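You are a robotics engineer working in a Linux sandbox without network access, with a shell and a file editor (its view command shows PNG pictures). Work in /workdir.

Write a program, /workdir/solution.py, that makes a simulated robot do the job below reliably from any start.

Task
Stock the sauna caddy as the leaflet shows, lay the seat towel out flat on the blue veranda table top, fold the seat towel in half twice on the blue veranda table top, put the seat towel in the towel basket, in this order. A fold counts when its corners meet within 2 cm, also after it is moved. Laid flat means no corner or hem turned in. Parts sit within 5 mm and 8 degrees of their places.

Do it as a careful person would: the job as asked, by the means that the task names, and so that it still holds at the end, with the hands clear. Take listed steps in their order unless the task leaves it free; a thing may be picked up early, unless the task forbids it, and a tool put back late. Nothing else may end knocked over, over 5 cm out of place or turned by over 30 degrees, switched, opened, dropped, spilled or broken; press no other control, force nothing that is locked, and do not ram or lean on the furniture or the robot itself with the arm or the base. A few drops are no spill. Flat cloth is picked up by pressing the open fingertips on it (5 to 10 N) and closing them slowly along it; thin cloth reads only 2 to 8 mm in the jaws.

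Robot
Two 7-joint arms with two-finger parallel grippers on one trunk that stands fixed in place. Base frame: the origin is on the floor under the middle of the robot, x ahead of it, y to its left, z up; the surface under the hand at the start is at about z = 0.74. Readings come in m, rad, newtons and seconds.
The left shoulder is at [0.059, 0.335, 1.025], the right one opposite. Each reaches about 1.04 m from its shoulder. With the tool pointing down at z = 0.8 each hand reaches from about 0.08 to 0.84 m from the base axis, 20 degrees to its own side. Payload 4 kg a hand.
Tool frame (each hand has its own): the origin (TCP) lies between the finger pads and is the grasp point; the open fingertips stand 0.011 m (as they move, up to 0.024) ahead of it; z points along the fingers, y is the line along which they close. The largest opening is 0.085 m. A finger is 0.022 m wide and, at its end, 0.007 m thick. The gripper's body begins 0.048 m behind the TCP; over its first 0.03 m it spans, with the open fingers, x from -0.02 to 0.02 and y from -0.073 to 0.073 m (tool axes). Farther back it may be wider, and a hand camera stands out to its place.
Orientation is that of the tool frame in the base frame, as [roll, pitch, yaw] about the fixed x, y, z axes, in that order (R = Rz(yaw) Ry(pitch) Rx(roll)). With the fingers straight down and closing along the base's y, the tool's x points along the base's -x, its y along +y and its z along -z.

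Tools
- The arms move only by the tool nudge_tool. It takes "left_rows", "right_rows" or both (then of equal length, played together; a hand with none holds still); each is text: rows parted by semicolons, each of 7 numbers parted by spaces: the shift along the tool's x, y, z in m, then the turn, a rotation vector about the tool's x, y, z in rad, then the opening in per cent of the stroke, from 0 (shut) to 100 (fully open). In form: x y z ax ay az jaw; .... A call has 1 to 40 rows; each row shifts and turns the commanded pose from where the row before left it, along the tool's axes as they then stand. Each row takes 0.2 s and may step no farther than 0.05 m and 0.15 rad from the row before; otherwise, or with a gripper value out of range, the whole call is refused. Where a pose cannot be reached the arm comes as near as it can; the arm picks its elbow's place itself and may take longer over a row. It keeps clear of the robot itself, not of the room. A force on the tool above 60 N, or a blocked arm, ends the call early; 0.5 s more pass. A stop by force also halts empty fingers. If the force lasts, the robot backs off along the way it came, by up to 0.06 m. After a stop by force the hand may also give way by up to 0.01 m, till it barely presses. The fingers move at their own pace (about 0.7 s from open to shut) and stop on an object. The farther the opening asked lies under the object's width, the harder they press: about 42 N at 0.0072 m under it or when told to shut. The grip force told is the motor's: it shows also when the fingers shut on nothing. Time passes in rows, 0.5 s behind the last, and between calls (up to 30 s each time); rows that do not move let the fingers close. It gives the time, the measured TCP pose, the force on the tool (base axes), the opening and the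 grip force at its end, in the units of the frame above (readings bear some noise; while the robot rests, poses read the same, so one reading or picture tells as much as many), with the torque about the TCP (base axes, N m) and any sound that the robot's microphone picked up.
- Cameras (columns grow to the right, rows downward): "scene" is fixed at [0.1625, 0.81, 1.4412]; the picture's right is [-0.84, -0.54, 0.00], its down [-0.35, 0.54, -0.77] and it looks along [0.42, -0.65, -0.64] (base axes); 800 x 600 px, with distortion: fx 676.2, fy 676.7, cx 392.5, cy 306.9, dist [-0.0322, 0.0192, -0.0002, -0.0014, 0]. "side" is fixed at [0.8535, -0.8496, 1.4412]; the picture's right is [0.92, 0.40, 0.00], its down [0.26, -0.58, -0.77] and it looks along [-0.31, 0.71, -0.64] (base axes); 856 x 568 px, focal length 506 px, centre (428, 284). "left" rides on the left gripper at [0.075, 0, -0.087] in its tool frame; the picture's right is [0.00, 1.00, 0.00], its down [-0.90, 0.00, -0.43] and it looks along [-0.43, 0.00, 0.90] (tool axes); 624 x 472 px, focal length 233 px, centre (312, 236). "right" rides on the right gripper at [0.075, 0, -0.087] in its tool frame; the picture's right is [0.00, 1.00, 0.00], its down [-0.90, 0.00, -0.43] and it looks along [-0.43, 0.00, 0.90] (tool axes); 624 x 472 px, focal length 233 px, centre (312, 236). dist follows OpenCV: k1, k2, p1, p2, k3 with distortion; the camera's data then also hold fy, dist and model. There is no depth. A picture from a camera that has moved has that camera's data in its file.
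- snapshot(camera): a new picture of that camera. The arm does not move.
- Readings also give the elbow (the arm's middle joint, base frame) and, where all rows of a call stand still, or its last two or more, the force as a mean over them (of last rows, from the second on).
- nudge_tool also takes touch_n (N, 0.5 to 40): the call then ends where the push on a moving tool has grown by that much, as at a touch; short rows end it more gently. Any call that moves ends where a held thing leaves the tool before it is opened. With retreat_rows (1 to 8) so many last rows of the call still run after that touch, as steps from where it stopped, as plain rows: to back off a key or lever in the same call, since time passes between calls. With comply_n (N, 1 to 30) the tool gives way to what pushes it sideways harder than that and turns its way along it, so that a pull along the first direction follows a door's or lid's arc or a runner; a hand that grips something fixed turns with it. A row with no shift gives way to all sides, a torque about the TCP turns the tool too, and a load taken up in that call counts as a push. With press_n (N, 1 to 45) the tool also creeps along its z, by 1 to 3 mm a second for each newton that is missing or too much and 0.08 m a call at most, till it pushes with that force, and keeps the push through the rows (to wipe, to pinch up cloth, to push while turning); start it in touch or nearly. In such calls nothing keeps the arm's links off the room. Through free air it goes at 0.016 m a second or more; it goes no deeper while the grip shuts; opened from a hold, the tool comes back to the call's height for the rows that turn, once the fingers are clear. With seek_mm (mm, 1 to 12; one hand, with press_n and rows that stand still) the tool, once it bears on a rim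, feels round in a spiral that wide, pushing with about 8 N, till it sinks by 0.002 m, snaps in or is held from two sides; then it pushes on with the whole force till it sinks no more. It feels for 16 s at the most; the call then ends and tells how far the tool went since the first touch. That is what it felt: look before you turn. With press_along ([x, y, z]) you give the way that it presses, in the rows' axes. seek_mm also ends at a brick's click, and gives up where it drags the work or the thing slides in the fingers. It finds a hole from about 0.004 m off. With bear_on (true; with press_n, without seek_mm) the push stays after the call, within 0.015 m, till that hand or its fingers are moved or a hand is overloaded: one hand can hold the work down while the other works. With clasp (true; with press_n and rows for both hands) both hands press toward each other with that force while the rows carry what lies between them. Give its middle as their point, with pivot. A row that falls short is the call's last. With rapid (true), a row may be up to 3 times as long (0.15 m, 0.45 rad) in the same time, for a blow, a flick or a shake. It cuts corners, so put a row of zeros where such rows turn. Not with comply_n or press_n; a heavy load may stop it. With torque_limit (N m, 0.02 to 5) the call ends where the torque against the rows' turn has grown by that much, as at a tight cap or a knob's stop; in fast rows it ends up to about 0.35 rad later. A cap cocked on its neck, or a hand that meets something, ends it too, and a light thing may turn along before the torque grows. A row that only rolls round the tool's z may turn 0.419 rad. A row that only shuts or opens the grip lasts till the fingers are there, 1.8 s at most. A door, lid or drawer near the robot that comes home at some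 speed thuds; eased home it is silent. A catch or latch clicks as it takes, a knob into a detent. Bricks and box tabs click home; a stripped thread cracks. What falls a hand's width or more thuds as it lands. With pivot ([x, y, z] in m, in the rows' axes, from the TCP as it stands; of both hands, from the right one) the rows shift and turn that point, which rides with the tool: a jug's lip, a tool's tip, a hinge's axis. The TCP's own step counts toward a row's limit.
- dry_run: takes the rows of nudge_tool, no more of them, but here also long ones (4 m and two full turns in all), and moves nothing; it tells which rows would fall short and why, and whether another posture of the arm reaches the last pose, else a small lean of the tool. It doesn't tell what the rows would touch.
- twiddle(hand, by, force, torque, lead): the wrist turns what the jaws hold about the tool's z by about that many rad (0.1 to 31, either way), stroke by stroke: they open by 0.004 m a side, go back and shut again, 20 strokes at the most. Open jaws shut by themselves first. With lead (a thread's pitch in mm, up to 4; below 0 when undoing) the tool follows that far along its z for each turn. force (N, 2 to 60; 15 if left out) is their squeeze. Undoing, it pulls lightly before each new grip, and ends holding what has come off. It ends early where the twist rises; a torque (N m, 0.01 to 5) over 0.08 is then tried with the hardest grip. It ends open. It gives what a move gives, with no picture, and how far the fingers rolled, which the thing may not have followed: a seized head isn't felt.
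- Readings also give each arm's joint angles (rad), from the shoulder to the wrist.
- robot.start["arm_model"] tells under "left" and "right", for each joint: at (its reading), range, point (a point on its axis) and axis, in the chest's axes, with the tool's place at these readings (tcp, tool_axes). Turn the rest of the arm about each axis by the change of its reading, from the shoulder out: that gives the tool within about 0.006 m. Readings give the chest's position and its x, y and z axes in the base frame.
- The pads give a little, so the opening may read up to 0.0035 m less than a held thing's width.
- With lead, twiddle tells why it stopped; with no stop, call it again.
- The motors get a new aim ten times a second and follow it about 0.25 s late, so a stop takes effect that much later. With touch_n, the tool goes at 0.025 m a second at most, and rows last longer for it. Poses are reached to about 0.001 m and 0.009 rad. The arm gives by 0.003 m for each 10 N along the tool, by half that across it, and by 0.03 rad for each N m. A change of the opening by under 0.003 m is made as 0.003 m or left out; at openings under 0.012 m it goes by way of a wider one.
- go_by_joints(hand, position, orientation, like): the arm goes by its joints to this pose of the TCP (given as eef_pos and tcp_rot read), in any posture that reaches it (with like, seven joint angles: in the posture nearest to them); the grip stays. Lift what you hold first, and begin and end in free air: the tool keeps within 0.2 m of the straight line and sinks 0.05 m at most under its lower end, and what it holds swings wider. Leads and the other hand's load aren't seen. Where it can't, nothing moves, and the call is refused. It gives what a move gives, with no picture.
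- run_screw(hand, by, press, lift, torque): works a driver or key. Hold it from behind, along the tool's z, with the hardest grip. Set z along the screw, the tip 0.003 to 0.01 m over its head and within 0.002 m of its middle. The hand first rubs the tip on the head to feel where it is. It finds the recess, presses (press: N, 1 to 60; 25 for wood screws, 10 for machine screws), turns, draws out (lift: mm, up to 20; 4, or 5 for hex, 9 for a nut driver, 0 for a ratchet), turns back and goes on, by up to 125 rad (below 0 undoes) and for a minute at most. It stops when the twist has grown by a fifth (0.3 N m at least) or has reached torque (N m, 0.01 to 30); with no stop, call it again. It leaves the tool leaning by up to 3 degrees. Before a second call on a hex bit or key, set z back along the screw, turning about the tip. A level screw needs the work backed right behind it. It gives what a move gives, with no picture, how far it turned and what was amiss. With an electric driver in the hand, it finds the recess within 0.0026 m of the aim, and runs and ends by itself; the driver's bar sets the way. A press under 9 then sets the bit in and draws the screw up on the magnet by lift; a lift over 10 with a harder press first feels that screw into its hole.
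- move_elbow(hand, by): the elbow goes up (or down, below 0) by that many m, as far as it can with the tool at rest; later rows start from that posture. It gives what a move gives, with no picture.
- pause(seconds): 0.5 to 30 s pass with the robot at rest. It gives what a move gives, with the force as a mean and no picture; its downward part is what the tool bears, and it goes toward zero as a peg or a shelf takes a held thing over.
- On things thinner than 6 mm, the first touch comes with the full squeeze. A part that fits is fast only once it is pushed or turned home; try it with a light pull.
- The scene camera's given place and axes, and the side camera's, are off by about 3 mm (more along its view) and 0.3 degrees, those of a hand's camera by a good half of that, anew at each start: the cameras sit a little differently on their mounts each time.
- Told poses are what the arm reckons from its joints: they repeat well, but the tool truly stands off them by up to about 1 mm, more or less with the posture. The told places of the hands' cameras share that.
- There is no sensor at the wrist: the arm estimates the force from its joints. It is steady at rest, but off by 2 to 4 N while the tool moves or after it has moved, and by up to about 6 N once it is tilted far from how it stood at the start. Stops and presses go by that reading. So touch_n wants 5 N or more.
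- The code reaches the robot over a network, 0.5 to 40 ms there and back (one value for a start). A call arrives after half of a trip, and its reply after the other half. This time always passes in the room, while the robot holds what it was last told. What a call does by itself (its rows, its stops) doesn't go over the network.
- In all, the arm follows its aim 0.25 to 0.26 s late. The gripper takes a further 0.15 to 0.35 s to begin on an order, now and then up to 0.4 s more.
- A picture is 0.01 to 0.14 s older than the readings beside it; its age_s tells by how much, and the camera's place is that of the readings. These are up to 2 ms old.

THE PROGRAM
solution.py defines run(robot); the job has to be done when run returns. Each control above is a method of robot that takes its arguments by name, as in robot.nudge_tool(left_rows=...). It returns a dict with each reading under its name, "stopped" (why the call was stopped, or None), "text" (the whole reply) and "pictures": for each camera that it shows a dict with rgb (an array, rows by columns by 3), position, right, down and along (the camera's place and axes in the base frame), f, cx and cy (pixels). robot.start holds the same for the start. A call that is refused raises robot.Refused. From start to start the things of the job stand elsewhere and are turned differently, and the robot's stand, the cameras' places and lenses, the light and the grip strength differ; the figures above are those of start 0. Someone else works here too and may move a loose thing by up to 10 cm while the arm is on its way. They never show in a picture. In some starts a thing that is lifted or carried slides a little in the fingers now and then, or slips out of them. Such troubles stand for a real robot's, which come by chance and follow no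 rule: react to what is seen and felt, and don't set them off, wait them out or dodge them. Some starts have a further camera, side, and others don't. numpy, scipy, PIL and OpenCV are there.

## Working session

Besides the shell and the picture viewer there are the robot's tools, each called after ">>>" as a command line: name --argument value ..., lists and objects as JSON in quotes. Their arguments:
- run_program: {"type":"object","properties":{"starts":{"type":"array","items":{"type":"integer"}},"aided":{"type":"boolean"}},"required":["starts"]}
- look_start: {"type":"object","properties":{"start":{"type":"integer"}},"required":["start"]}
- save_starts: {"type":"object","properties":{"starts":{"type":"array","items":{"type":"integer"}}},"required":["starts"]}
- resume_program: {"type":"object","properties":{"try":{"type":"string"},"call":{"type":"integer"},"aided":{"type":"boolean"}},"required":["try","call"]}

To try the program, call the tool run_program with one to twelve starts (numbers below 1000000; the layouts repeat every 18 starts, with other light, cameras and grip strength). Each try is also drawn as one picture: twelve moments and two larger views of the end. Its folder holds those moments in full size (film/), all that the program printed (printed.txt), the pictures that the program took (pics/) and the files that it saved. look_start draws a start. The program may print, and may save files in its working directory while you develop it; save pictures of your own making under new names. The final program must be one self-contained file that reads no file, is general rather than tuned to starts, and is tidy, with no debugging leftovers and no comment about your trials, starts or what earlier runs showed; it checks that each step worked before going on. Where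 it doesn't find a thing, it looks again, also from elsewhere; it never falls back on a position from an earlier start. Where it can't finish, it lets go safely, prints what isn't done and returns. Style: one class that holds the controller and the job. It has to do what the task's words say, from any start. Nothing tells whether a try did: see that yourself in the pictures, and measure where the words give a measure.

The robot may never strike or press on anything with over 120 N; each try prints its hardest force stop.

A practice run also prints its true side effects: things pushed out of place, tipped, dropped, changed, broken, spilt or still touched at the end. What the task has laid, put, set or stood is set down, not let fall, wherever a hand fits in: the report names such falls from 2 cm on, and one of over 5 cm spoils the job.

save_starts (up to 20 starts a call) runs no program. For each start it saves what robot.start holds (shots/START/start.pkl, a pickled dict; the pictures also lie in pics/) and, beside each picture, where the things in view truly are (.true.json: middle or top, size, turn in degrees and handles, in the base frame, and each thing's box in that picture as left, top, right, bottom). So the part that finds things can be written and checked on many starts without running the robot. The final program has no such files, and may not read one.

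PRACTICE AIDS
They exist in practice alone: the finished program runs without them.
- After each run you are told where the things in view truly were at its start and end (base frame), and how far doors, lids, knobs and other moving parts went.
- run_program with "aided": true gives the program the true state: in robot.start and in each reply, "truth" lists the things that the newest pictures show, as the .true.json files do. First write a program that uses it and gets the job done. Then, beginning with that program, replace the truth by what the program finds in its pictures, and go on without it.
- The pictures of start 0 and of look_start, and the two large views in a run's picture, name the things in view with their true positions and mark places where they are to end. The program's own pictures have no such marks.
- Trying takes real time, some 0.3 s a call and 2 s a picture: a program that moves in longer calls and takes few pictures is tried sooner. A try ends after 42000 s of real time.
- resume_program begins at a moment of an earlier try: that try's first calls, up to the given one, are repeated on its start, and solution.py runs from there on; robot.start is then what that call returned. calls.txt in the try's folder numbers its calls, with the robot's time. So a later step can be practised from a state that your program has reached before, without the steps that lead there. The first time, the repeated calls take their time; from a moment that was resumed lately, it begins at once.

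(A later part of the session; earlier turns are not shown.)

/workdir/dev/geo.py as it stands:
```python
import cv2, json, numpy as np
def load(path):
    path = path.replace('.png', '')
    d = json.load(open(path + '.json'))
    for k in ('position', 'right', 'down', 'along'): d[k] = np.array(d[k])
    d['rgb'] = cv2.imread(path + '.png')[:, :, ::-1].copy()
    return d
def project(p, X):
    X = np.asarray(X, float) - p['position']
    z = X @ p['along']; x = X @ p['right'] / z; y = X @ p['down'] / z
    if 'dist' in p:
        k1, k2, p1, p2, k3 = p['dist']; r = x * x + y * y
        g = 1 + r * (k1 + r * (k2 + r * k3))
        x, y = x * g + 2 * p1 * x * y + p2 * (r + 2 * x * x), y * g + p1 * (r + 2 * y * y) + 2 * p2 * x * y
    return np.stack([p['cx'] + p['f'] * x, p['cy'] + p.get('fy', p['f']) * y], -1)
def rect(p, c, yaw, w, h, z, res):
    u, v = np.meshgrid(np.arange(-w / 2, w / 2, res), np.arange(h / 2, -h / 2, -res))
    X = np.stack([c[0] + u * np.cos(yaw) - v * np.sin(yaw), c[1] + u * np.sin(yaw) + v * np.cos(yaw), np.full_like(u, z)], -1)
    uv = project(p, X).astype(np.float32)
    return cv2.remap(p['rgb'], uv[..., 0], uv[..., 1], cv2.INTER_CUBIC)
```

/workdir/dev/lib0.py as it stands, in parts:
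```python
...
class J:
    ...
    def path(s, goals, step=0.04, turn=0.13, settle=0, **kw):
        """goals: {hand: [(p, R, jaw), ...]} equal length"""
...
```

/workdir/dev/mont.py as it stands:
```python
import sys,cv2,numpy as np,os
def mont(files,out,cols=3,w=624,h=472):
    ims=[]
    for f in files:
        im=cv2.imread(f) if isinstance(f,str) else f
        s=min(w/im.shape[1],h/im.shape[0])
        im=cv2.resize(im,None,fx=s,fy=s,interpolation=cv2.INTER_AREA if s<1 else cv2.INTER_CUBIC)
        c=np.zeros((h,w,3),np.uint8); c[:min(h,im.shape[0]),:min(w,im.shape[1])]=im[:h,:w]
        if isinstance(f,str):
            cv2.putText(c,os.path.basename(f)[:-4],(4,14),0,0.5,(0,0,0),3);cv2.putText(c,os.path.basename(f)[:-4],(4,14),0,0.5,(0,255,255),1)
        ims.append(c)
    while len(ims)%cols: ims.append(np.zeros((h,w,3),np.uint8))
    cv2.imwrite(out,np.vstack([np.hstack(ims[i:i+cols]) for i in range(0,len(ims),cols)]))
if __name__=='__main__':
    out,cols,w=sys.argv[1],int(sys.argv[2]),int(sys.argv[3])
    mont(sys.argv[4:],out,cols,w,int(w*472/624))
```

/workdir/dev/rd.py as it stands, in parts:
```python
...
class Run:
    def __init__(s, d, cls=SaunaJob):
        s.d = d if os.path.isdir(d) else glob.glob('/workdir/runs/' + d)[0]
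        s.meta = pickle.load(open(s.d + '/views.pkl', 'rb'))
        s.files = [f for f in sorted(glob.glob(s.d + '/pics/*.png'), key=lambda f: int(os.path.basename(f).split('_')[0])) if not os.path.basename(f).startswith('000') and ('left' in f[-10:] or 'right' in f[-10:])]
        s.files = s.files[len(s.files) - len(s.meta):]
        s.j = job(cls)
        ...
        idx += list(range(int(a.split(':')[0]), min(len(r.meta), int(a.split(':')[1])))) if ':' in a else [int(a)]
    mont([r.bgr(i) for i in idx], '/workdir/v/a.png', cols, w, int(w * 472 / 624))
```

```bash
cd /workdir; cat > dev/fs.py <<'EOF'
"""fold statistics of a batch"""
import sys, glob, re, numpy as np
np.set_printoptions(suppress=True, linewidth=220)
which = sys.argv[2]
for d in sorted(glob.glob(f'/workdir/runs/{sys.argv[1]}_*')):
    log = open(d + '/log.txt').read()
    for part in log.split('STEP ')[1:]:
        if not part.startswith('fold ' + which): continue
        C = lambda tag: np.array(eval(re.findall(r'C ' + tag + r' (\[\[.*?\]\])', part)[-1]))
        try: p, s, o, dn, f = C('pulled'), C('scooped'), C('over'), C('down'), C('half' if which == '1' else 'quarter')
        except IndexError: print(d[-11:], 'incomplete'); continue
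        aim = np.array(eval(re.findall(r'aim (\[\[.*?\]\])', part)[-1])); end = np.array(re.findall(r'aim \[\[.*?\]\] \[(.*?)\]', part)[-1].split(), float) * 1000
        w = re.findall(r'scooped (\[0.*?\])', part)
        front = float(re.findall(r'front ([\d.]+)', log)[-1]) * 1000; tf = round((front - 25) / 50) * 50 + 25
        i = np.argsort(p[:, 0]); near, far = i[:2], i[2:]
        key = 1 if which == '1' else 2
        near = near[np.argsort(-(p if which == '1' else -s)[near, key])]; far = far[np.argsort(-p[far, key])]
        a = aim[np.argsort(aim[:, 0])]; an, af = (x[np.argsort(-x[:, 1])] for x in (a[:2], a[2:]))
        if which == '2': an, af = an[[0, 0]], af[[0, 0]]
        r = lambda x: str(np.round(x).astype(int).tolist()).replace(' ', '')
        print(d[-2:], tf, r(front - tf), 'lean', re.findall(r'lean ([\d.]+)', part)[-1], 'w', [r(np.array(eval(x)) * 1e4) for x in w], 'near-aim', r(p[near, :2] - an), 'over', r(tf - p[near, 0]), 'z', r(p[near, 2]), 'far-aim', r(p[far, :2] - af), 'drag', r(s[far, :2] - p[far, :2]),
              'lipz', r(s[near, 2]), 'swingdrag', r(f[far, :2] - s[far, :2]), 'downz', r(dn[near, 2]), 'ERR', r(f[near] - (f[far] if which == '1' else f[far].mean(0))))
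EOF
python3 dev/fs.py 127 1; echo; python3 dev/fs.py 127 2
```

```text
72 375 -2 lean 1.0 w ['[19,19]'] near-aim [[0,-6],[-2,2]] over [15,17] z [-4,-3] far-aim [[-2,1],[3,0]] drag [[0,0],[0,0]] lipz [33,34] swingdrag [[11,-1],[1,1]] downz [31,28] ERR [[0,1,4],[4,-5,2]]
73 325 0 lean 1.0 w ['[21,105]'] near-aim [[8,-15],[3,0]] over [5,10] z [17,0] far-aim [[4,-2],[0,-3]] drag [[-2,0],[0,0]] lipz [27,38] swingdrag [[0,-5],[7,-3]] downz [25,36] ERR [[3,-3,2],[11,1,10]]
75 275 -1 lean 1.0 w ['[17,23]'] near-aim [[0,-2],[2,2]] over [14,12] z [0,3] far-aim [[3,0],[5,2]] drag [[-6,-4],[-19,-7]] lipz [32,17] swingdrag [[-6,3],[2,2]] downz [18,20] ERR [[10,9,0],[39,11,0]]
77 325 0 lean 1.0 w ['[20,20]'] near-aim [[0,-5],[0,0]] over [13,13] z [5,-7] far-aim [[-1,2],[3,6]] drag [[0,0],[-1,-1]] lipz [19,35] swingdrag [[-2,-4],[10,-2]] downz [15,30] ERR [[20,-6,-5],[-1,-9,9]]
78 225 1 lean 1.0 w ['[21,21]'] near-aim [[4,-3],[2,0]] over [8,10] z [2,0] far-aim [[3,2],[5,-1]] drag [[-1,-1],[-2,-1]] lipz [37,37] swingdrag [[7,-1],[1,1]] downz [27,29] ERR [[-2,0,1],[4,-3,2]]
80 275 -1 lean 1.0 w ['[17,21]'] near-aim [[0,-11],[-2,2]] over [14,16] z [15,-1] far-aim [[2,0],[-5,4]] drag [[-8,1],[-6,1]] lipz [31,34] swingdrag [[-2,-2],[20,-5]] downz [24,30] ERR [[11,5,1],[3,1,2]]
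81 325 -3 lean 0.75 w ['[20,20]'] near-aim [[0,-3],[2,7]] over [16,14] z [4,-3] far-aim [[-2,0],[2,2]] drag [[-1,0],[-1,0]] lipz [36,38] swingdrag [[9,-5],[11,-3]] downz [37,39] ERR [[5,4,1],[0,6,14]]
84 225 -2 lean 0.0 w ['[20,23]'] near-aim [[11,-16],[3,-1]] over [4,12] z [20,0] far-aim [[7,-7],[-3,-8]] drag [[-1,-6],[-20,-4]] lipz [2,18] swingdrag [[-5,-2],[16,1]] downz [1,17] ERR [[-20,-30,10],[-6,5,24]]
84 225 -2 lean 0.0 w ['[16,16]'] near-aim [[8,-3],[1,0]] over [7,14] z [6,-3] far-aim [[0,-5],[-5,2]] drag [[0,1],[0,0]] lipz [27,30] swingdrag [[8,-1],[7,-3]] downz [18,28] ERR [[-10,-1,11],[0,-1,7]]
87 375 1 lean 1.0 w ['[19,19]'] near-aim [[-1,-2],[1,2]] over [13,11] z [0,0] far-aim [[13,1],[-8,6]] drag [[-2,1],[-1,1]] lipz [40,29] swingdrag [[4,1],[5,-3]] downz [37,31] ERR [[1,0,2],[10,-1,6]]
88 225 -2 lean 1.0 w ['[16,19]'] near-aim [[1,-4],[2,5]] over [14,13] z [0,-3] far-aim [[4,-2],[3,-6]] drag [[0,0],[-1,0]] lipz [33,36] swingdrag [[0,1],[3,0]] downz [23,30] ERR [[1,5,2],[1,4,4]]

72 375 -2 lean 1.0 w ['[35,51]'] near-aim [[-3,-2],[-3,-1]] over [20,20] z [-1,2] far-aim [[3,-8],[-2,-13]] drag [[-9,1],[-7,1]] lipz [30,44] swingdrag [[4,0],[4,0]] downz [32,48] ERR [[8,10,6],[30,6,8]]
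73 325 0 lean 1.0 w ['[27,120]'] near-aim [[2,-5],[6,-1]] over [13,9] z [-3,-1] far-aim [[3,-4],[5,-15]] drag [[-2,0],[-3,1]] lipz [30,33] swingdrag [[1,-1],[0,0]] downz [31,33] ERR [[1,-12,12],[3,-10,14]]
75 275 -1 lean 1.0 w ['[23,23]'] near-aim [[5,-18],[-4,-7]] over [11,20] z [0,-1] far-aim [[-1,5],[8,-34]] drag [[0,0],[0,0]] lipz [21,34] swingdrag [[2,1],[1,-2]] downz [30,40] ERR [[-21,-14,4],[-7,-1,6]]
77 325 0 lean 1.0 w ['[20,124]'] near-aim [[-4,-28],[2,2]] over [19,13] z [-1,0] far-aim [[4,-15],[-4,-14]] drag [[-2,0],[-2,0]] lipz [29,38] swingdrag [[1,1],[0,0]] downz [42,38] ERR [[2,-15,12],[0,21,2]]
78 225 1 lean 0.75 w ['[29,29]'] near-aim [[0,0],[1,-3]] over [14,13] z [5,6] far-aim [[4,1],[1,-3]] drag [[-4,-3],[-4,-3]] lipz [31,31] swingdrag [[-2,-1],[-2,0]] downz [33,33] ERR [[-6,6,3],[-2,6,1]]
80 275 -1 lean 0.0 w ['[23,23]'] near-aim [[2,-11],[-4,-1]] over [14,20] z [-1,-1] far-aim [[0,-1],[2,-4]] drag [[-3,-1],[-3,0]] lipz [30,39] swingdrag [[6,-3],[7,-2]] downz [36,44] ERR [[-4,-14,1],[8,-6,4]]
81 325 -3 lean 1.0 w ['[24,27]'] near-aim [[2,-4],[-2,1]] over [16,20] z [-2,-1] far-aim [[-2,-4],[4,-4]] drag [[-2,0],[-1,0]] lipz [28,37] swingdrag [[5,1],[3,0]] downz [29,37] ERR [[-4,-12,2],[6,-14,1]]
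84 225 -2 lean 1.0 w ['[29,29]'] near-aim [[31,-25],[2,-4]] over [-14,15] z [10,0] far-aim [[4,-39],[8,-18]] drag [[-8,2],[-7,2]] lipz [12,29] swingdrag [[1,0],[0,1]] downz [22,30] ERR [[-27,6,4],[-15,37,-2]]
84 225 -2 lean 0.75 w ['[29,23]'] near-aim [[3,-1],[3,-10]] over [14,14] z [-1,9] far-aim [[3,-12],[2,-12]] drag [[-5,-2],[-5,-2]] lipz [30,30] swingdrag [[4,0],[4,-2]] downz [33,34] ERR [[-8,3,8],[-6,-1,2]]
87 375 1 lean 0.0 w ['[24,65]'] near-aim [[-3,-2],[-4,-3]] over [17,18] z [0,2] far-aim [[-6,-1],[-5,-14]] drag [[-5,0],[-6,0]] lipz [30,44] swingdrag [[1,0],[4,2]] downz [33,48] ERR [[2,8,12],[20,2,2]]
88 225 -2 lean 0.0 w ['[35,81]'] near-aim [[0,-2],[-5,-2]] over [17,22] z [0,1] far-aim [[4,-9],[-1,-4]] drag [[-17,6],[-17,6]] lipz [20,29] swingdrag [[0,2],[0,2]] downz [23,32] ERR [[14,-12,18],[38,-10,10]]
```

```bash
cd /workdir; for d in runs/127_start*; do grep "C flat" $d/log.txt | sed "s/^/${d: -2} /"; done; cat > dev/pk.py <<'EOF'
"""peeks after a tag: pk.py cols width crop step tag hands runs..."""
from rd import *
import re
cols, w, crop, step, tag, hands = int(sys.argv[1]), int(sys.argv[2]), eval(sys.argv[3]), sys.argv[4], sys.argv[5].split(','), sys.argv[6]
ims = []
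for name in sys.argv[7:]:
  for d in sorted(glob.glob('/workdir/runs/' + name)):
    if not os.path.exists(d + '/views.pkl'): continue
    r = Run(d); log = open(d + '/log.txt').read()
    for part in log.split('STEP ')[1:]:
        if not part.startswith(step): continue
        for t in tag:
            for v in re.findall(r'\[\d+ v(-?\d+) [^\]]*\] C ' + t, part)[:1]:
                for k in map(int, hands.replace('m', '0')):
                    i = int(v) + k
                    if i >= len(r.files): continue
                    im = cv2.imread(r.files[i])[crop[1]:crop[3], crop[0]:crop[2]]; im = cv2.resize(im, (w, w * im.shape[0] // im.shape[1]), interpolation=cv2.INTER_CUBIC)
                    im = np.uint8(255 * (im / 255.) ** 0.8)
                    cv2.putText(im, f'{d[-2:]} {t} v{i}{r.meta[i]["hand"][0]}', (4, 16), 0, 0.5, (0, 255, 255), 1); ims.append(im)
mont(ims, '/workdir/v/a.png', cols, w, ims[0].shape[0])
EOF
python3 dev/pk.py 6 280 '[212,170,412,340]' 'fold 1' scooped 12 '127*'
```

```text
72 [253 v57 t457 r1449] C flat [[768, 211, 3], [765, -215, 1], [432, -217, 0], [437, 207, 0]] 0.748
73 [508 v115 t998 r3232] C flat [[382, -290, 0], [382, 139, 13], [705, 150, 2], [715, -273, 0]] 0.756
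75 [218 v52 t389 r1062] C flat [[651, 328, 5], [649, -104, 0], [318, -106, 4], [326, 328, 0]] 0.75
77 [416 v89 t816 r2643] C flat [[351, 264, 5], [347, -163, 0], [672, -173, 0], [682, 248, 8]] 0.749
78 [218 v52 t401 r1019] C flat [[604, 246, 7], [604, -179, 2], [268, -186, 0], [273, 244, 3]] 0.75
80 [291 v62 t562 r2294] C flat [[327, 222, 15], [327, -199, 0], [653, -202, 15], [656, 218, 0]] 0.757
81 [269 v63 t482 r1578] C flat [[434, 282, 5], [395, -143, 0], [723, -183, 0], [766, 244, 4]] 0.749
84 [276 v64 t537 r1541] C flat [[282, -168, 0], [349, 241, 20], [665, 222, 0], [608, -208, 0]] 0.761
84 [601 v135 t1244 r3626] C flat [[616, 247, 1], [604, -175, 17], [276, -178, 0], [297, 243, 4]] 0.758
87 [246 v60 t448 r1306] C flat [[722, 198, 1], [714, -226, 11], [392, -229, 0], [404, 200, 0]] 0.756
88 [240 v55 t434 r1410] C flat [[267, 231, 0], [263, -201, 0], [595, -205, 3], [602, 218, 2]] 0.748
```

View /workdir/v/a.png

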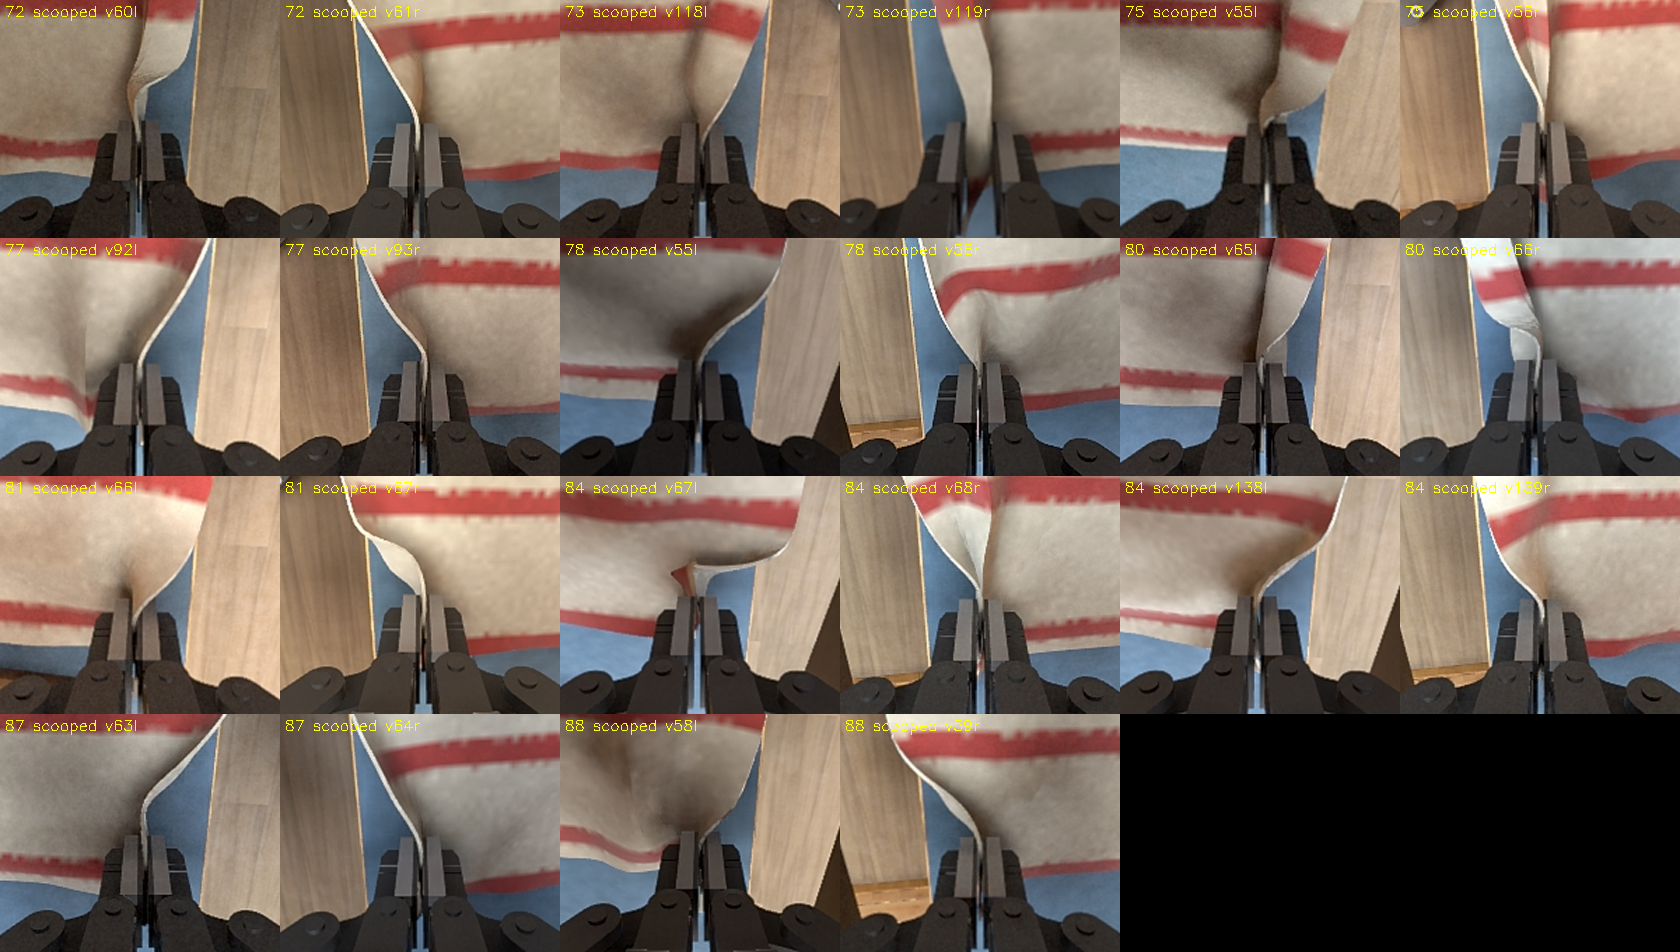

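```bash
cd /workdir; python3 dev/pk.py 8 220 '[222,170,402,340]' 'fold 2' pulled,scooped 12 '127*'
```

```text
(no output)
```

View /workdir/v/a.png

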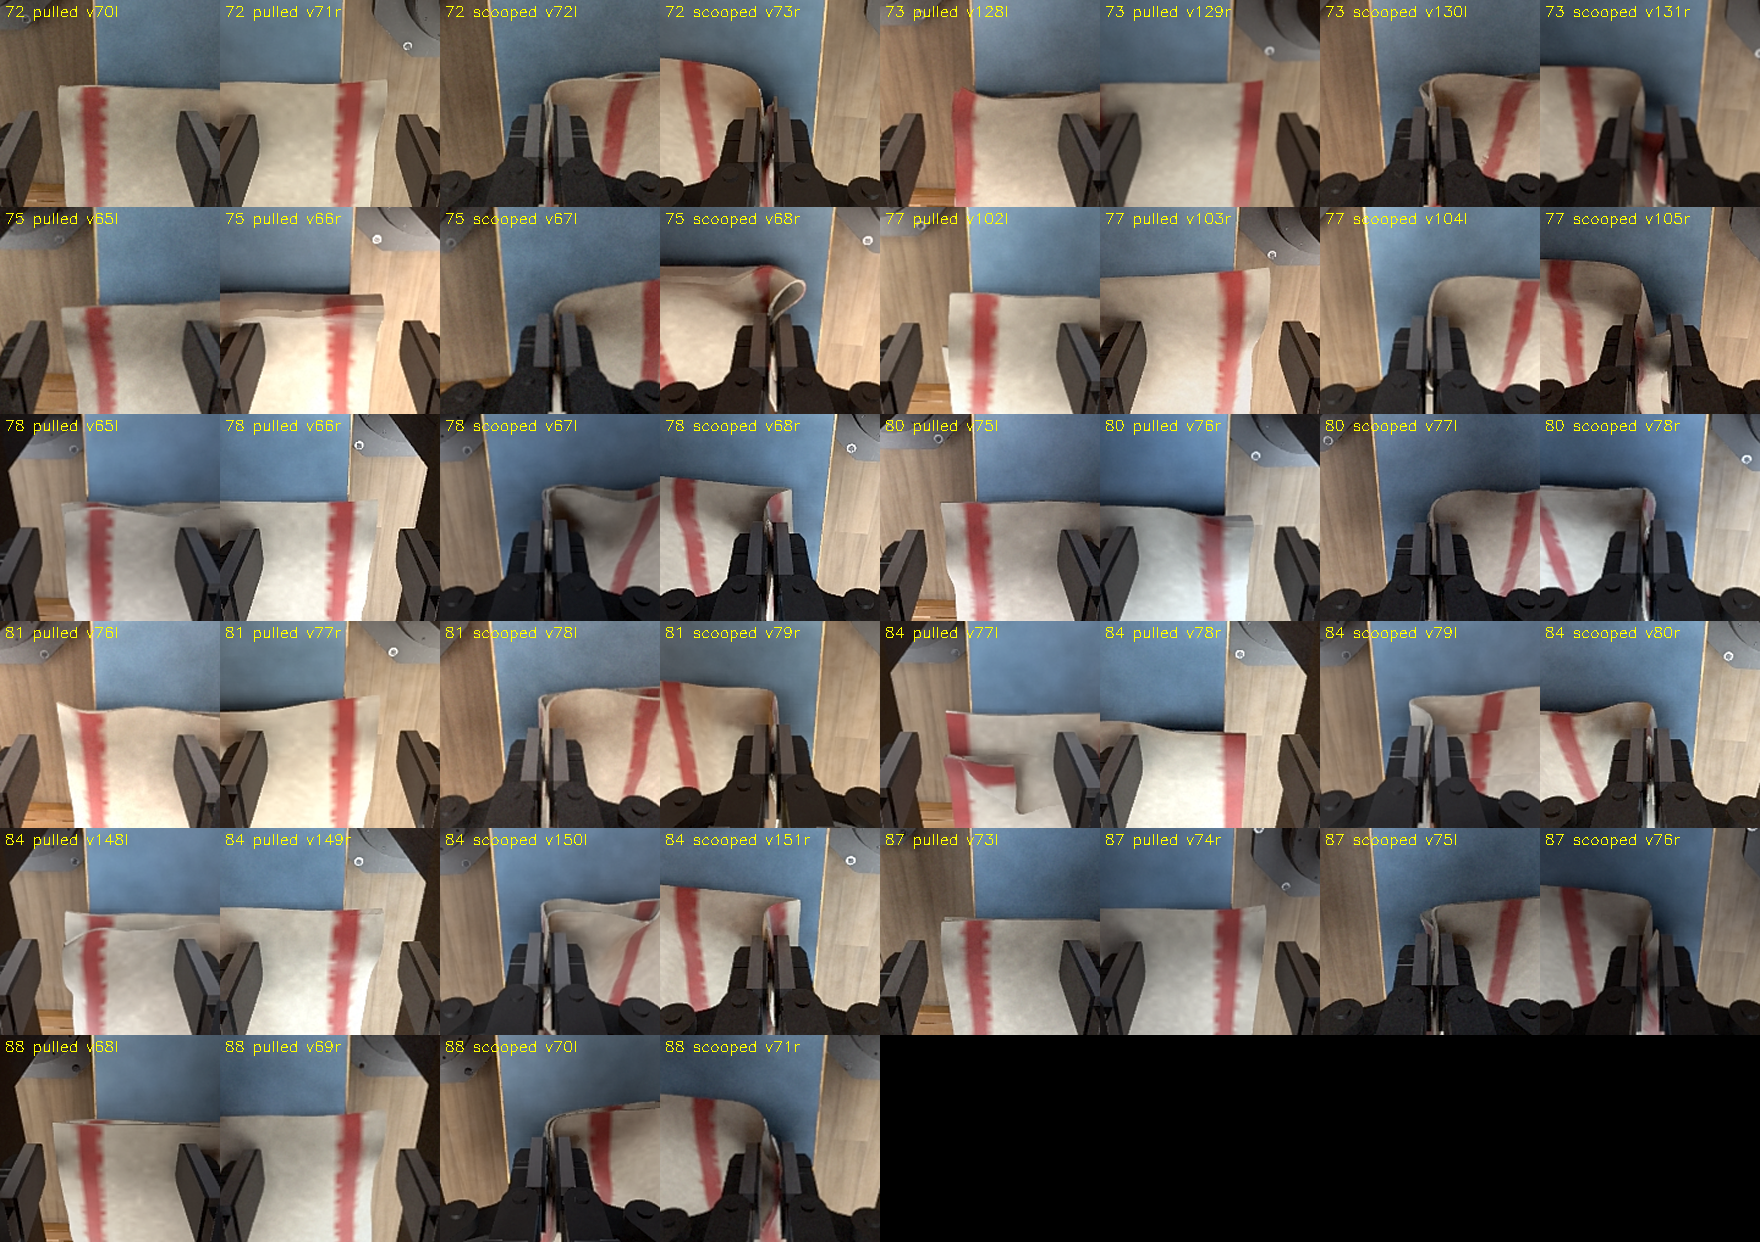

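```bash
cd /workdir; python3 dev/pk.py 6 290 '[162,110,462,340]' 'fold 2' over 135 '127*'; for s in 72 80 81 84 88; do grep "seen\|C half\|C down\|C quarter" runs/127_start$s/log.txt | tail -6 | head -4 | cut -c1-130; done
```

```text
[297 v69 t530 r1713] C half [[384, 36, 0], [812, 35, 0], [816, 40, 2], [385, 37, 4]] 0.754
[297 v69 t530 r1713] seen [[389.0, -126.0], [819.0, -123.0], [818.0, 42.0], [388.0, 38.0]]
[317 v75 t562 r1875] C down [[751, 40, 32], [779, 26, 0], [782, 31, 1], [751, 37, 48]] 0.793
[332 v80 t598 r1935] C quarter [[793, 38, 6], [783, 26, 0], [786, 31, 1], [815, 35, 8]] 0.768
[336 v74 t641 r2500] C half [[282, 53, 1], [713, 52, 10], [715, 49, 10], [287, 42, 0]] 0.758
[336 v74 t641 r2500] seen [[286.0, -113.0], [716.0, -113.0], [716.0, 52.0], [286.0, 52.0]]
[356 v80 t676 r2595] C down [[654, 46, 44], [685, 48, 16], [687, 46, 15], [653, 38, 36]] 0.785
[368 v85 t695 r2623] C quarter [[701, 40, 12], [692, 47, 9], [695, 46, 7], [690, 33, 9]] 0.762
[313 v75 t555 r1850] C half [[332, 85, 1], [759, 82, 14], [765, 82, 0], [335, 81, 0]] 0.755
[313 v75 t555 r1850] seen [[335.0, -81.0], [765.0, -81.0], [765.0, 84.0], [335.0, 84.0]]
[333 v81 t588 r2025] C down [[706, 84, 37], [733, 80, 14], [740, 80, 0], [703, 83, 29]] 0.783
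[345 v86 t607 r2066] C quarter [[746, 67, 7], [738, 81, 12], [743, 80, 0], [737, 68, 8]] 0.759
[646 v147 t1319 r3787] C half [[240, 84, 0], [664, 82, 9], [665, 82, 15], [240, 74, 11]] 0.756
[646 v147 t1319 r3787] seen [[240.0, -81.0], [670.0, -79.0], [670.0, 86.0], [240.0, 84.0]]
[666 v153 t1354 r3889] C down [[611, 85, 33], [634, 68, 12], [635, 68, 17], [611, 74, 34]] 0.778
[678 v158 t1373 r3916] C quarter [[632, 72, 14], [639, 68, 3], [640, 70, 8], [634, 68, 8]] 0.756
[285 v67 t512 r1684] C half [[233, 85, 2], [659, 59, 2], [665, 55, 0], [238, 84, 0]] 0.767
[285 v67 t512 r1684] seen [[241.0, -79.0], [671.0, -79.0], [671.0, 86.0], [241.0, 86.0]]
[305 v73 t545 r1851] C down [[600, 78, 32], [619, 89, 2], [625, 84, 2], [600, 74, 23]] 0.787
[317 v78 t563 r1894] C quarter [[660, 78, 11], [620, 90, 1], [625, 85, 0], [637, 76, 18]] 0.764
```

View /workdir/v/a.png

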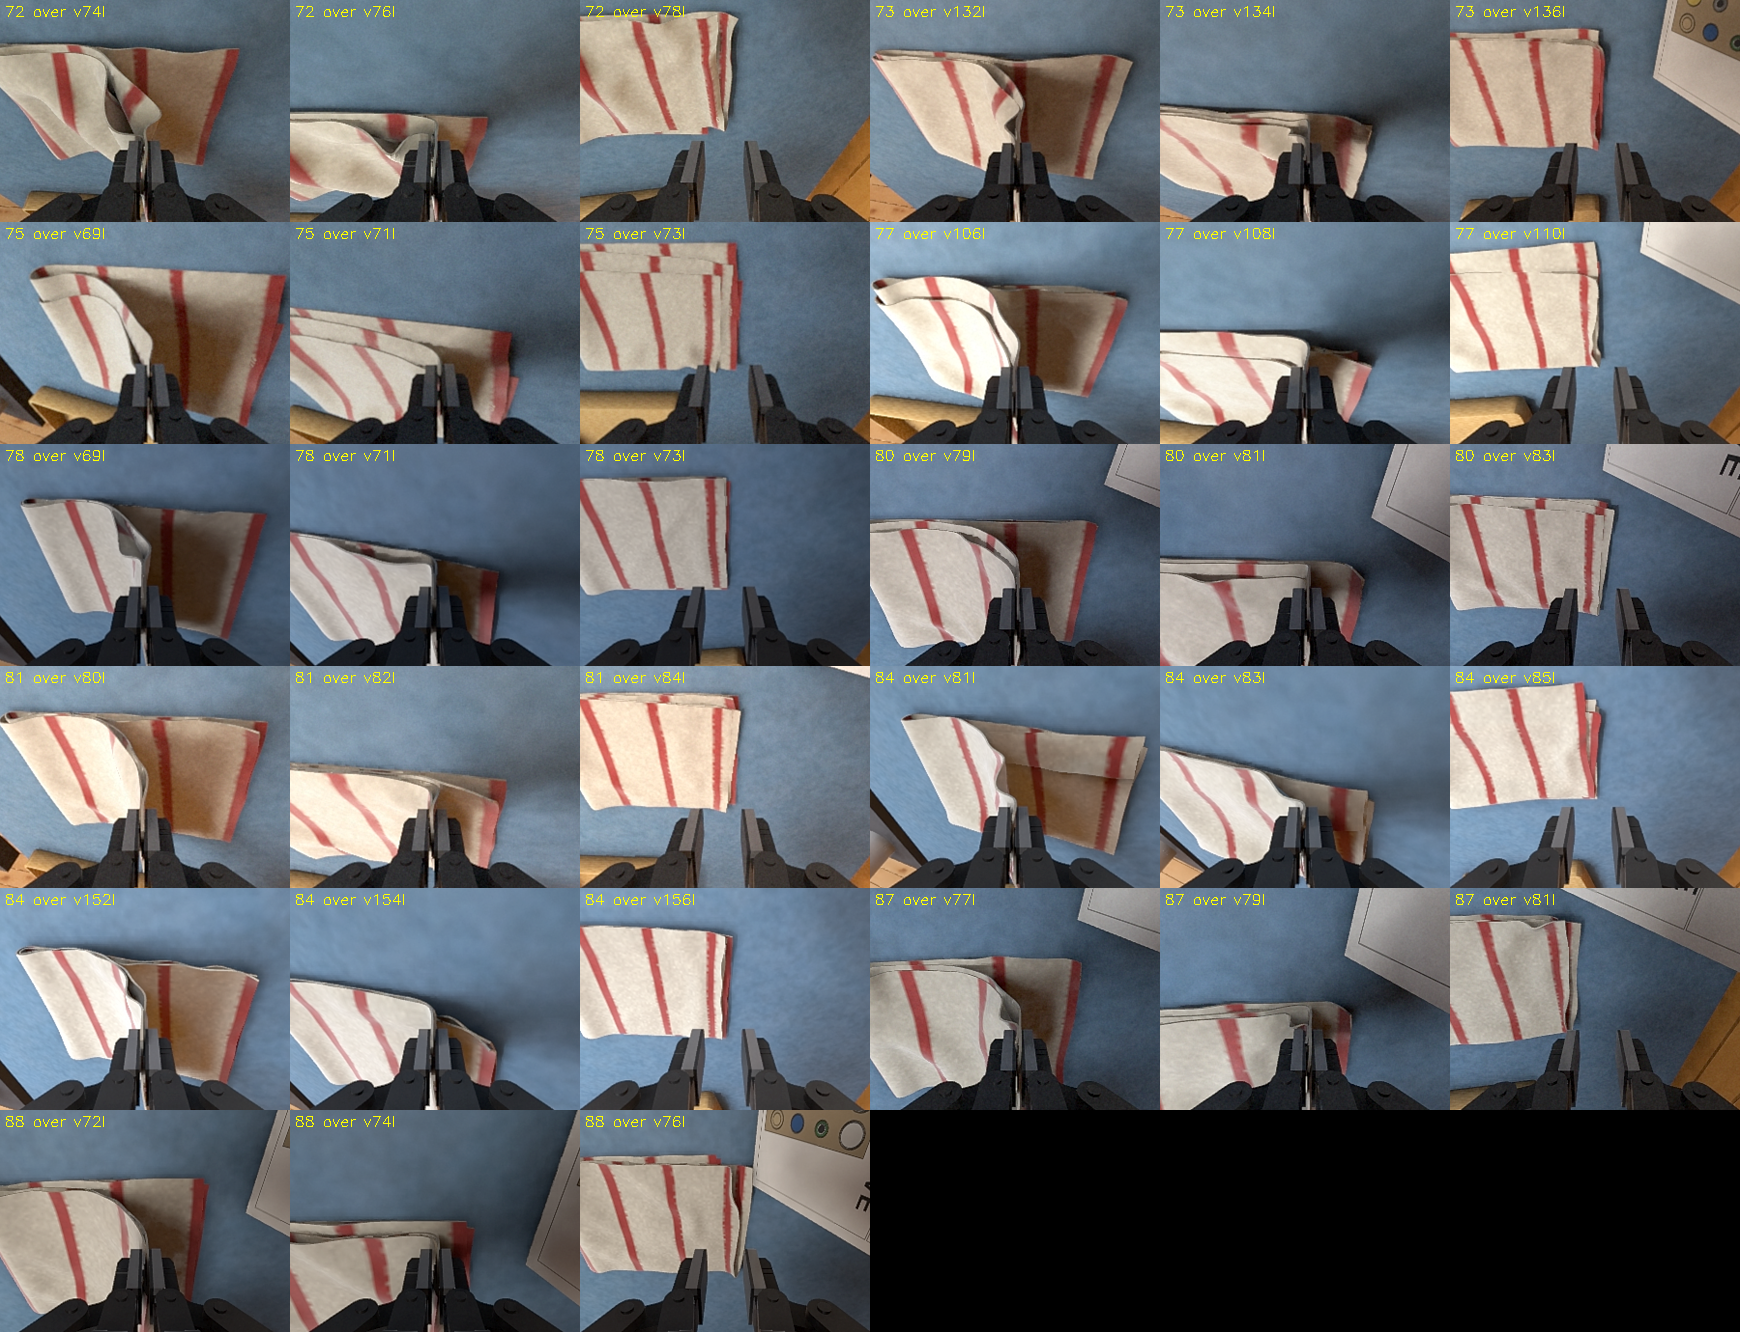

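```bash
cd /workdir; cat > dev/sp.py <<'EOF'
"""outline errors against true spread"""
import sys, glob, re
rows = []
for d in sorted(sum((glob.glob(f'/workdir/runs/{a}_*') for a in sys.argv[2:]), [])):
    L = open(d + '/log.txt').read().split('\n')
    for i, l in enumerate(L):
        m = re.search(r'== (\w+) (.*)', l)
        if m and m[1] in sys.argv[1].split(','):
            sh = [x for x in L[i - 2:i + 3] if ' sheet ' in x]
            if sh: rows.append((m[1], max(map(float, re.findall(r'\d+', m[2]))), d[-11:-8] + d[-3:], m[2], sh[0].split('sheet ')[1], L[i - 1].split('] ', 1)[1].split(' ', 2)[2].replace(', ', ',') if m[1] != 'half' else ''))
for r in sorted(rows): print(*r[2:])
EOF
python3 dev/sp.py moved,stowed 125 126 127; for s in 74 83; do cut -c1-190 runs/127_start$s/log.txt | sed -n 8,34p | grep -v "found\|part "; done
```

```text
127t78 9 [ 3.  5.  4. 10.] stray 7.2 area 1.076 [[273,-85,4],[268,-78,0],[266,-81,2],[270,-84,2]] 0.755
125t58 15 [10.  5.  6.  3.] stray 4.0 area 1.08 [[318,-81,3],[330,-81,2],[333,-82,1],[329,-80,7]] 0.764
127t80 15 [11.  5.  2.  6.] stray 5.7 area 1.082 [[319,-82,10],[329,-89,7],[327,-88,5],[330,-74,9]] 0.761
127t84 15 [ 4.  8.  6. 10.] stray 5.3 area 1.092 [[278,-82,13],[268,-78,2],[269,-80,7],[274,-77,7]] 0.757
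127t81 18 [-1.  0.  5. 10.] stray 10.6 area 1.055 [[366,-72,8],[375,-87,13],[369,-86,0],[374,-73,9]] 0.755
127t73 19 [10.  3. 12. 12.] stray 7.7 area 1.111 [[376,-88,5],[373,-73,17],[375,-71,15],[376,-78,0]] 0.759
127t87 22 [11.  7.  5.  0.] stray 7.9 area 1.074 [[435,-84,17],[437,-73,5],[440,-84,8],[418,-79,7]] 0.773
126t58 28 [15.  3. 12.  5.] stray 4.9 area 1.105 [[311,-84,0],[336,-77,2],[339,-79,0],[320,-73,5]] 0.757
127t72 33 [15.  6. 19. 14.] stray 17.8 area 1.154 [[433,-89,7],[444,-74,0],[441,-79,2],[413,-83,8]] 0.768
127t77 37 [ 1.  3.  9. 20.] stray 6.5 area 1.11 [[373,-88,3],[369,-67,4],[378,-68,0],[373,-52,14]] 0.763
127t75 42 [12. 19. 21. 21.] stray 7.6 area 1.218 [[338,-56,4],[312,-50,0],[321,-92,0],[324,-70,6]] 0.762
127t88 43 [27.  3. 12. 11.] stray 11.7 area 1.145 [[256,-73,11],[297,-85,1],[291,-81,0],[279,-71,18]] 0.764
127t78 12 [-2.  4. -7.  6.] stray 5.5 area 1.024 [[451,-485,8],[442,-479,5],[440,-479,6],[448,-484,7]] 0.762
127t81 14 [-5.  5. -1.  7.] stray 10.5 area 1.033 [[379,-408,12],[383,-421,14],[378,-420,7],[383,-408,13]] 0.761
127t80 15 [16.  7.  3.  4.] stray 6.0 area 1.099 [[327,-459,13],[337,-471,11],[336,-469,9],[340,-459,13]] 0.767
127t73 21 [ -6.   6. -27.   7.] stray 14.9 area 0.972 [[506,-526,6],[491,-512,12],[494,-512,13],[507,-518,5]] 0.776
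127t72 23 [12.  7. -4. 13.] stray 11.4 area 1.089 [[492,-504,11],[510,-490,5],[511,-495,9],[500,-489,5]] 0.774
127t84 24 [ 1.  9. -3. 13.] stray 13.0 area 1.08 [[408,-498,11],[385,-490,13],[406,-495,6],[406,-494,8]] 0.765
126t58 25 [ 8. 10. -6. -9.] stray 9.5 area 1.027 [[375,-429,8],[379,-428,7],[377,-432,5],[357,-417,9]] 0.776
127t87 29 [-6.  5. -3.  4.] stray 5.7 area 1.02 [[464,-463,14],[452,-457,8],[479,-468,12],[457,-464,9]] 0.773
127t88 34 [11.  4. 14.  7.] stray 12.2 area 1.105 [[362,-495,5],[376,-508,10],[374,-504,9],[345,-493,14]] 0.768
127t77 41 [-2.  3.  4. 18.] stray 5.8 area 1.083 [[359,-437,9],[355,-417,5],[362,-421,5],[360,-398,23]] 0.766
127t75 125 [ 8. 17. 12. 20.] stray 5.9 area 1.177 [[365,-328,9],[391,-240,5],[335,-352,5],[353,-338,8]] 0.774
[21 v8 t47 r134] hover first can [0.452 0.179 0.81  3.534 0.    0.    0.069] [ 0.  -0.7  0. ] 0.48
[24 v8 t52 r139] shut 0.0507 16.8
[27 v9 t56 r145] caddy [-0.4  0.1  0.2] 0.34
[29 v10 t58 r147] caddy [-0.3 -0.1  1.8] 0.49
[31 v10 t61 r151] down (0, 0) [ 0.2  0.3 -0.4]
[34 v11 t63 r154] after [0.5 0.5 0. ] 0.55
[36 v12 t67 r158] hover second can [0.546 0.035 0.81  3.796 0.    0.    0.069] [0.8 0.3 0. ] 0.51
[39 v12 t72 r163] shut 0.0507 16.5
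  [40] STOP stopped in row 3 (left hand): the held thing left the tool; the commanded pose is now the measured one
[41 v12 t74 r166] SETBACK second can
[53 v17 t97 r195] leaflet [0.6718 0.2843 0.024 ] 0.61 caddy [0.4588 0.4514 5.0207] 0.94
[53 v17 t97 r211] SETBACK second can
[64 v22 t126 r241] leaflet [0.6723 0.2868 0.029 ] 0.54 caddy [0.4596 0.451  5.0206] 0.95
[21 v8 t48 r128] hover first can [0.59  0.212 0.81  2.094 0.    0.    0.069] [-0.4  0.3  0. ] 0.56
[24 v8 t54 r133] shut 0.0508 19.5
  [25] STOP stopped in row 3 (left hand): the held thing left the tool; the commanded pose is now the measured one
[26 v8 t56 r136] SETBACK first can
[38 v13 t74 r168] leaflet [ 0.7348  0.2318 -0.091 ] 0.65 caddy [0.5171 0.4315 4.7367] 0.99
[40 v14 t96 r199] hover first can [ 0.641 -0.006  0.81   0.524  0.     0.     0.069] [-1.2  0.3  0. ] 0.59
[43 v14 t102 r204] shut 0.0508 20.0
  [44] STOP stopped in row 3 (left hand): the held thing left the tool; the commanded pose is now the measured one
[45 v14 t104 r207] SETBACK first can
  [46] !! left hand out of reach, approached as far as the arm can: row 3 (row 3: joint 4 at its end (1 is at the shoulder); short by 0.026 m and 0.0 rad)
[57 v19 t120 r229] leaflet [ 0.7338  0.2333 -0.0785] 0.59 caddy [0.517  0.4316 4.737 ] 0.99
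```

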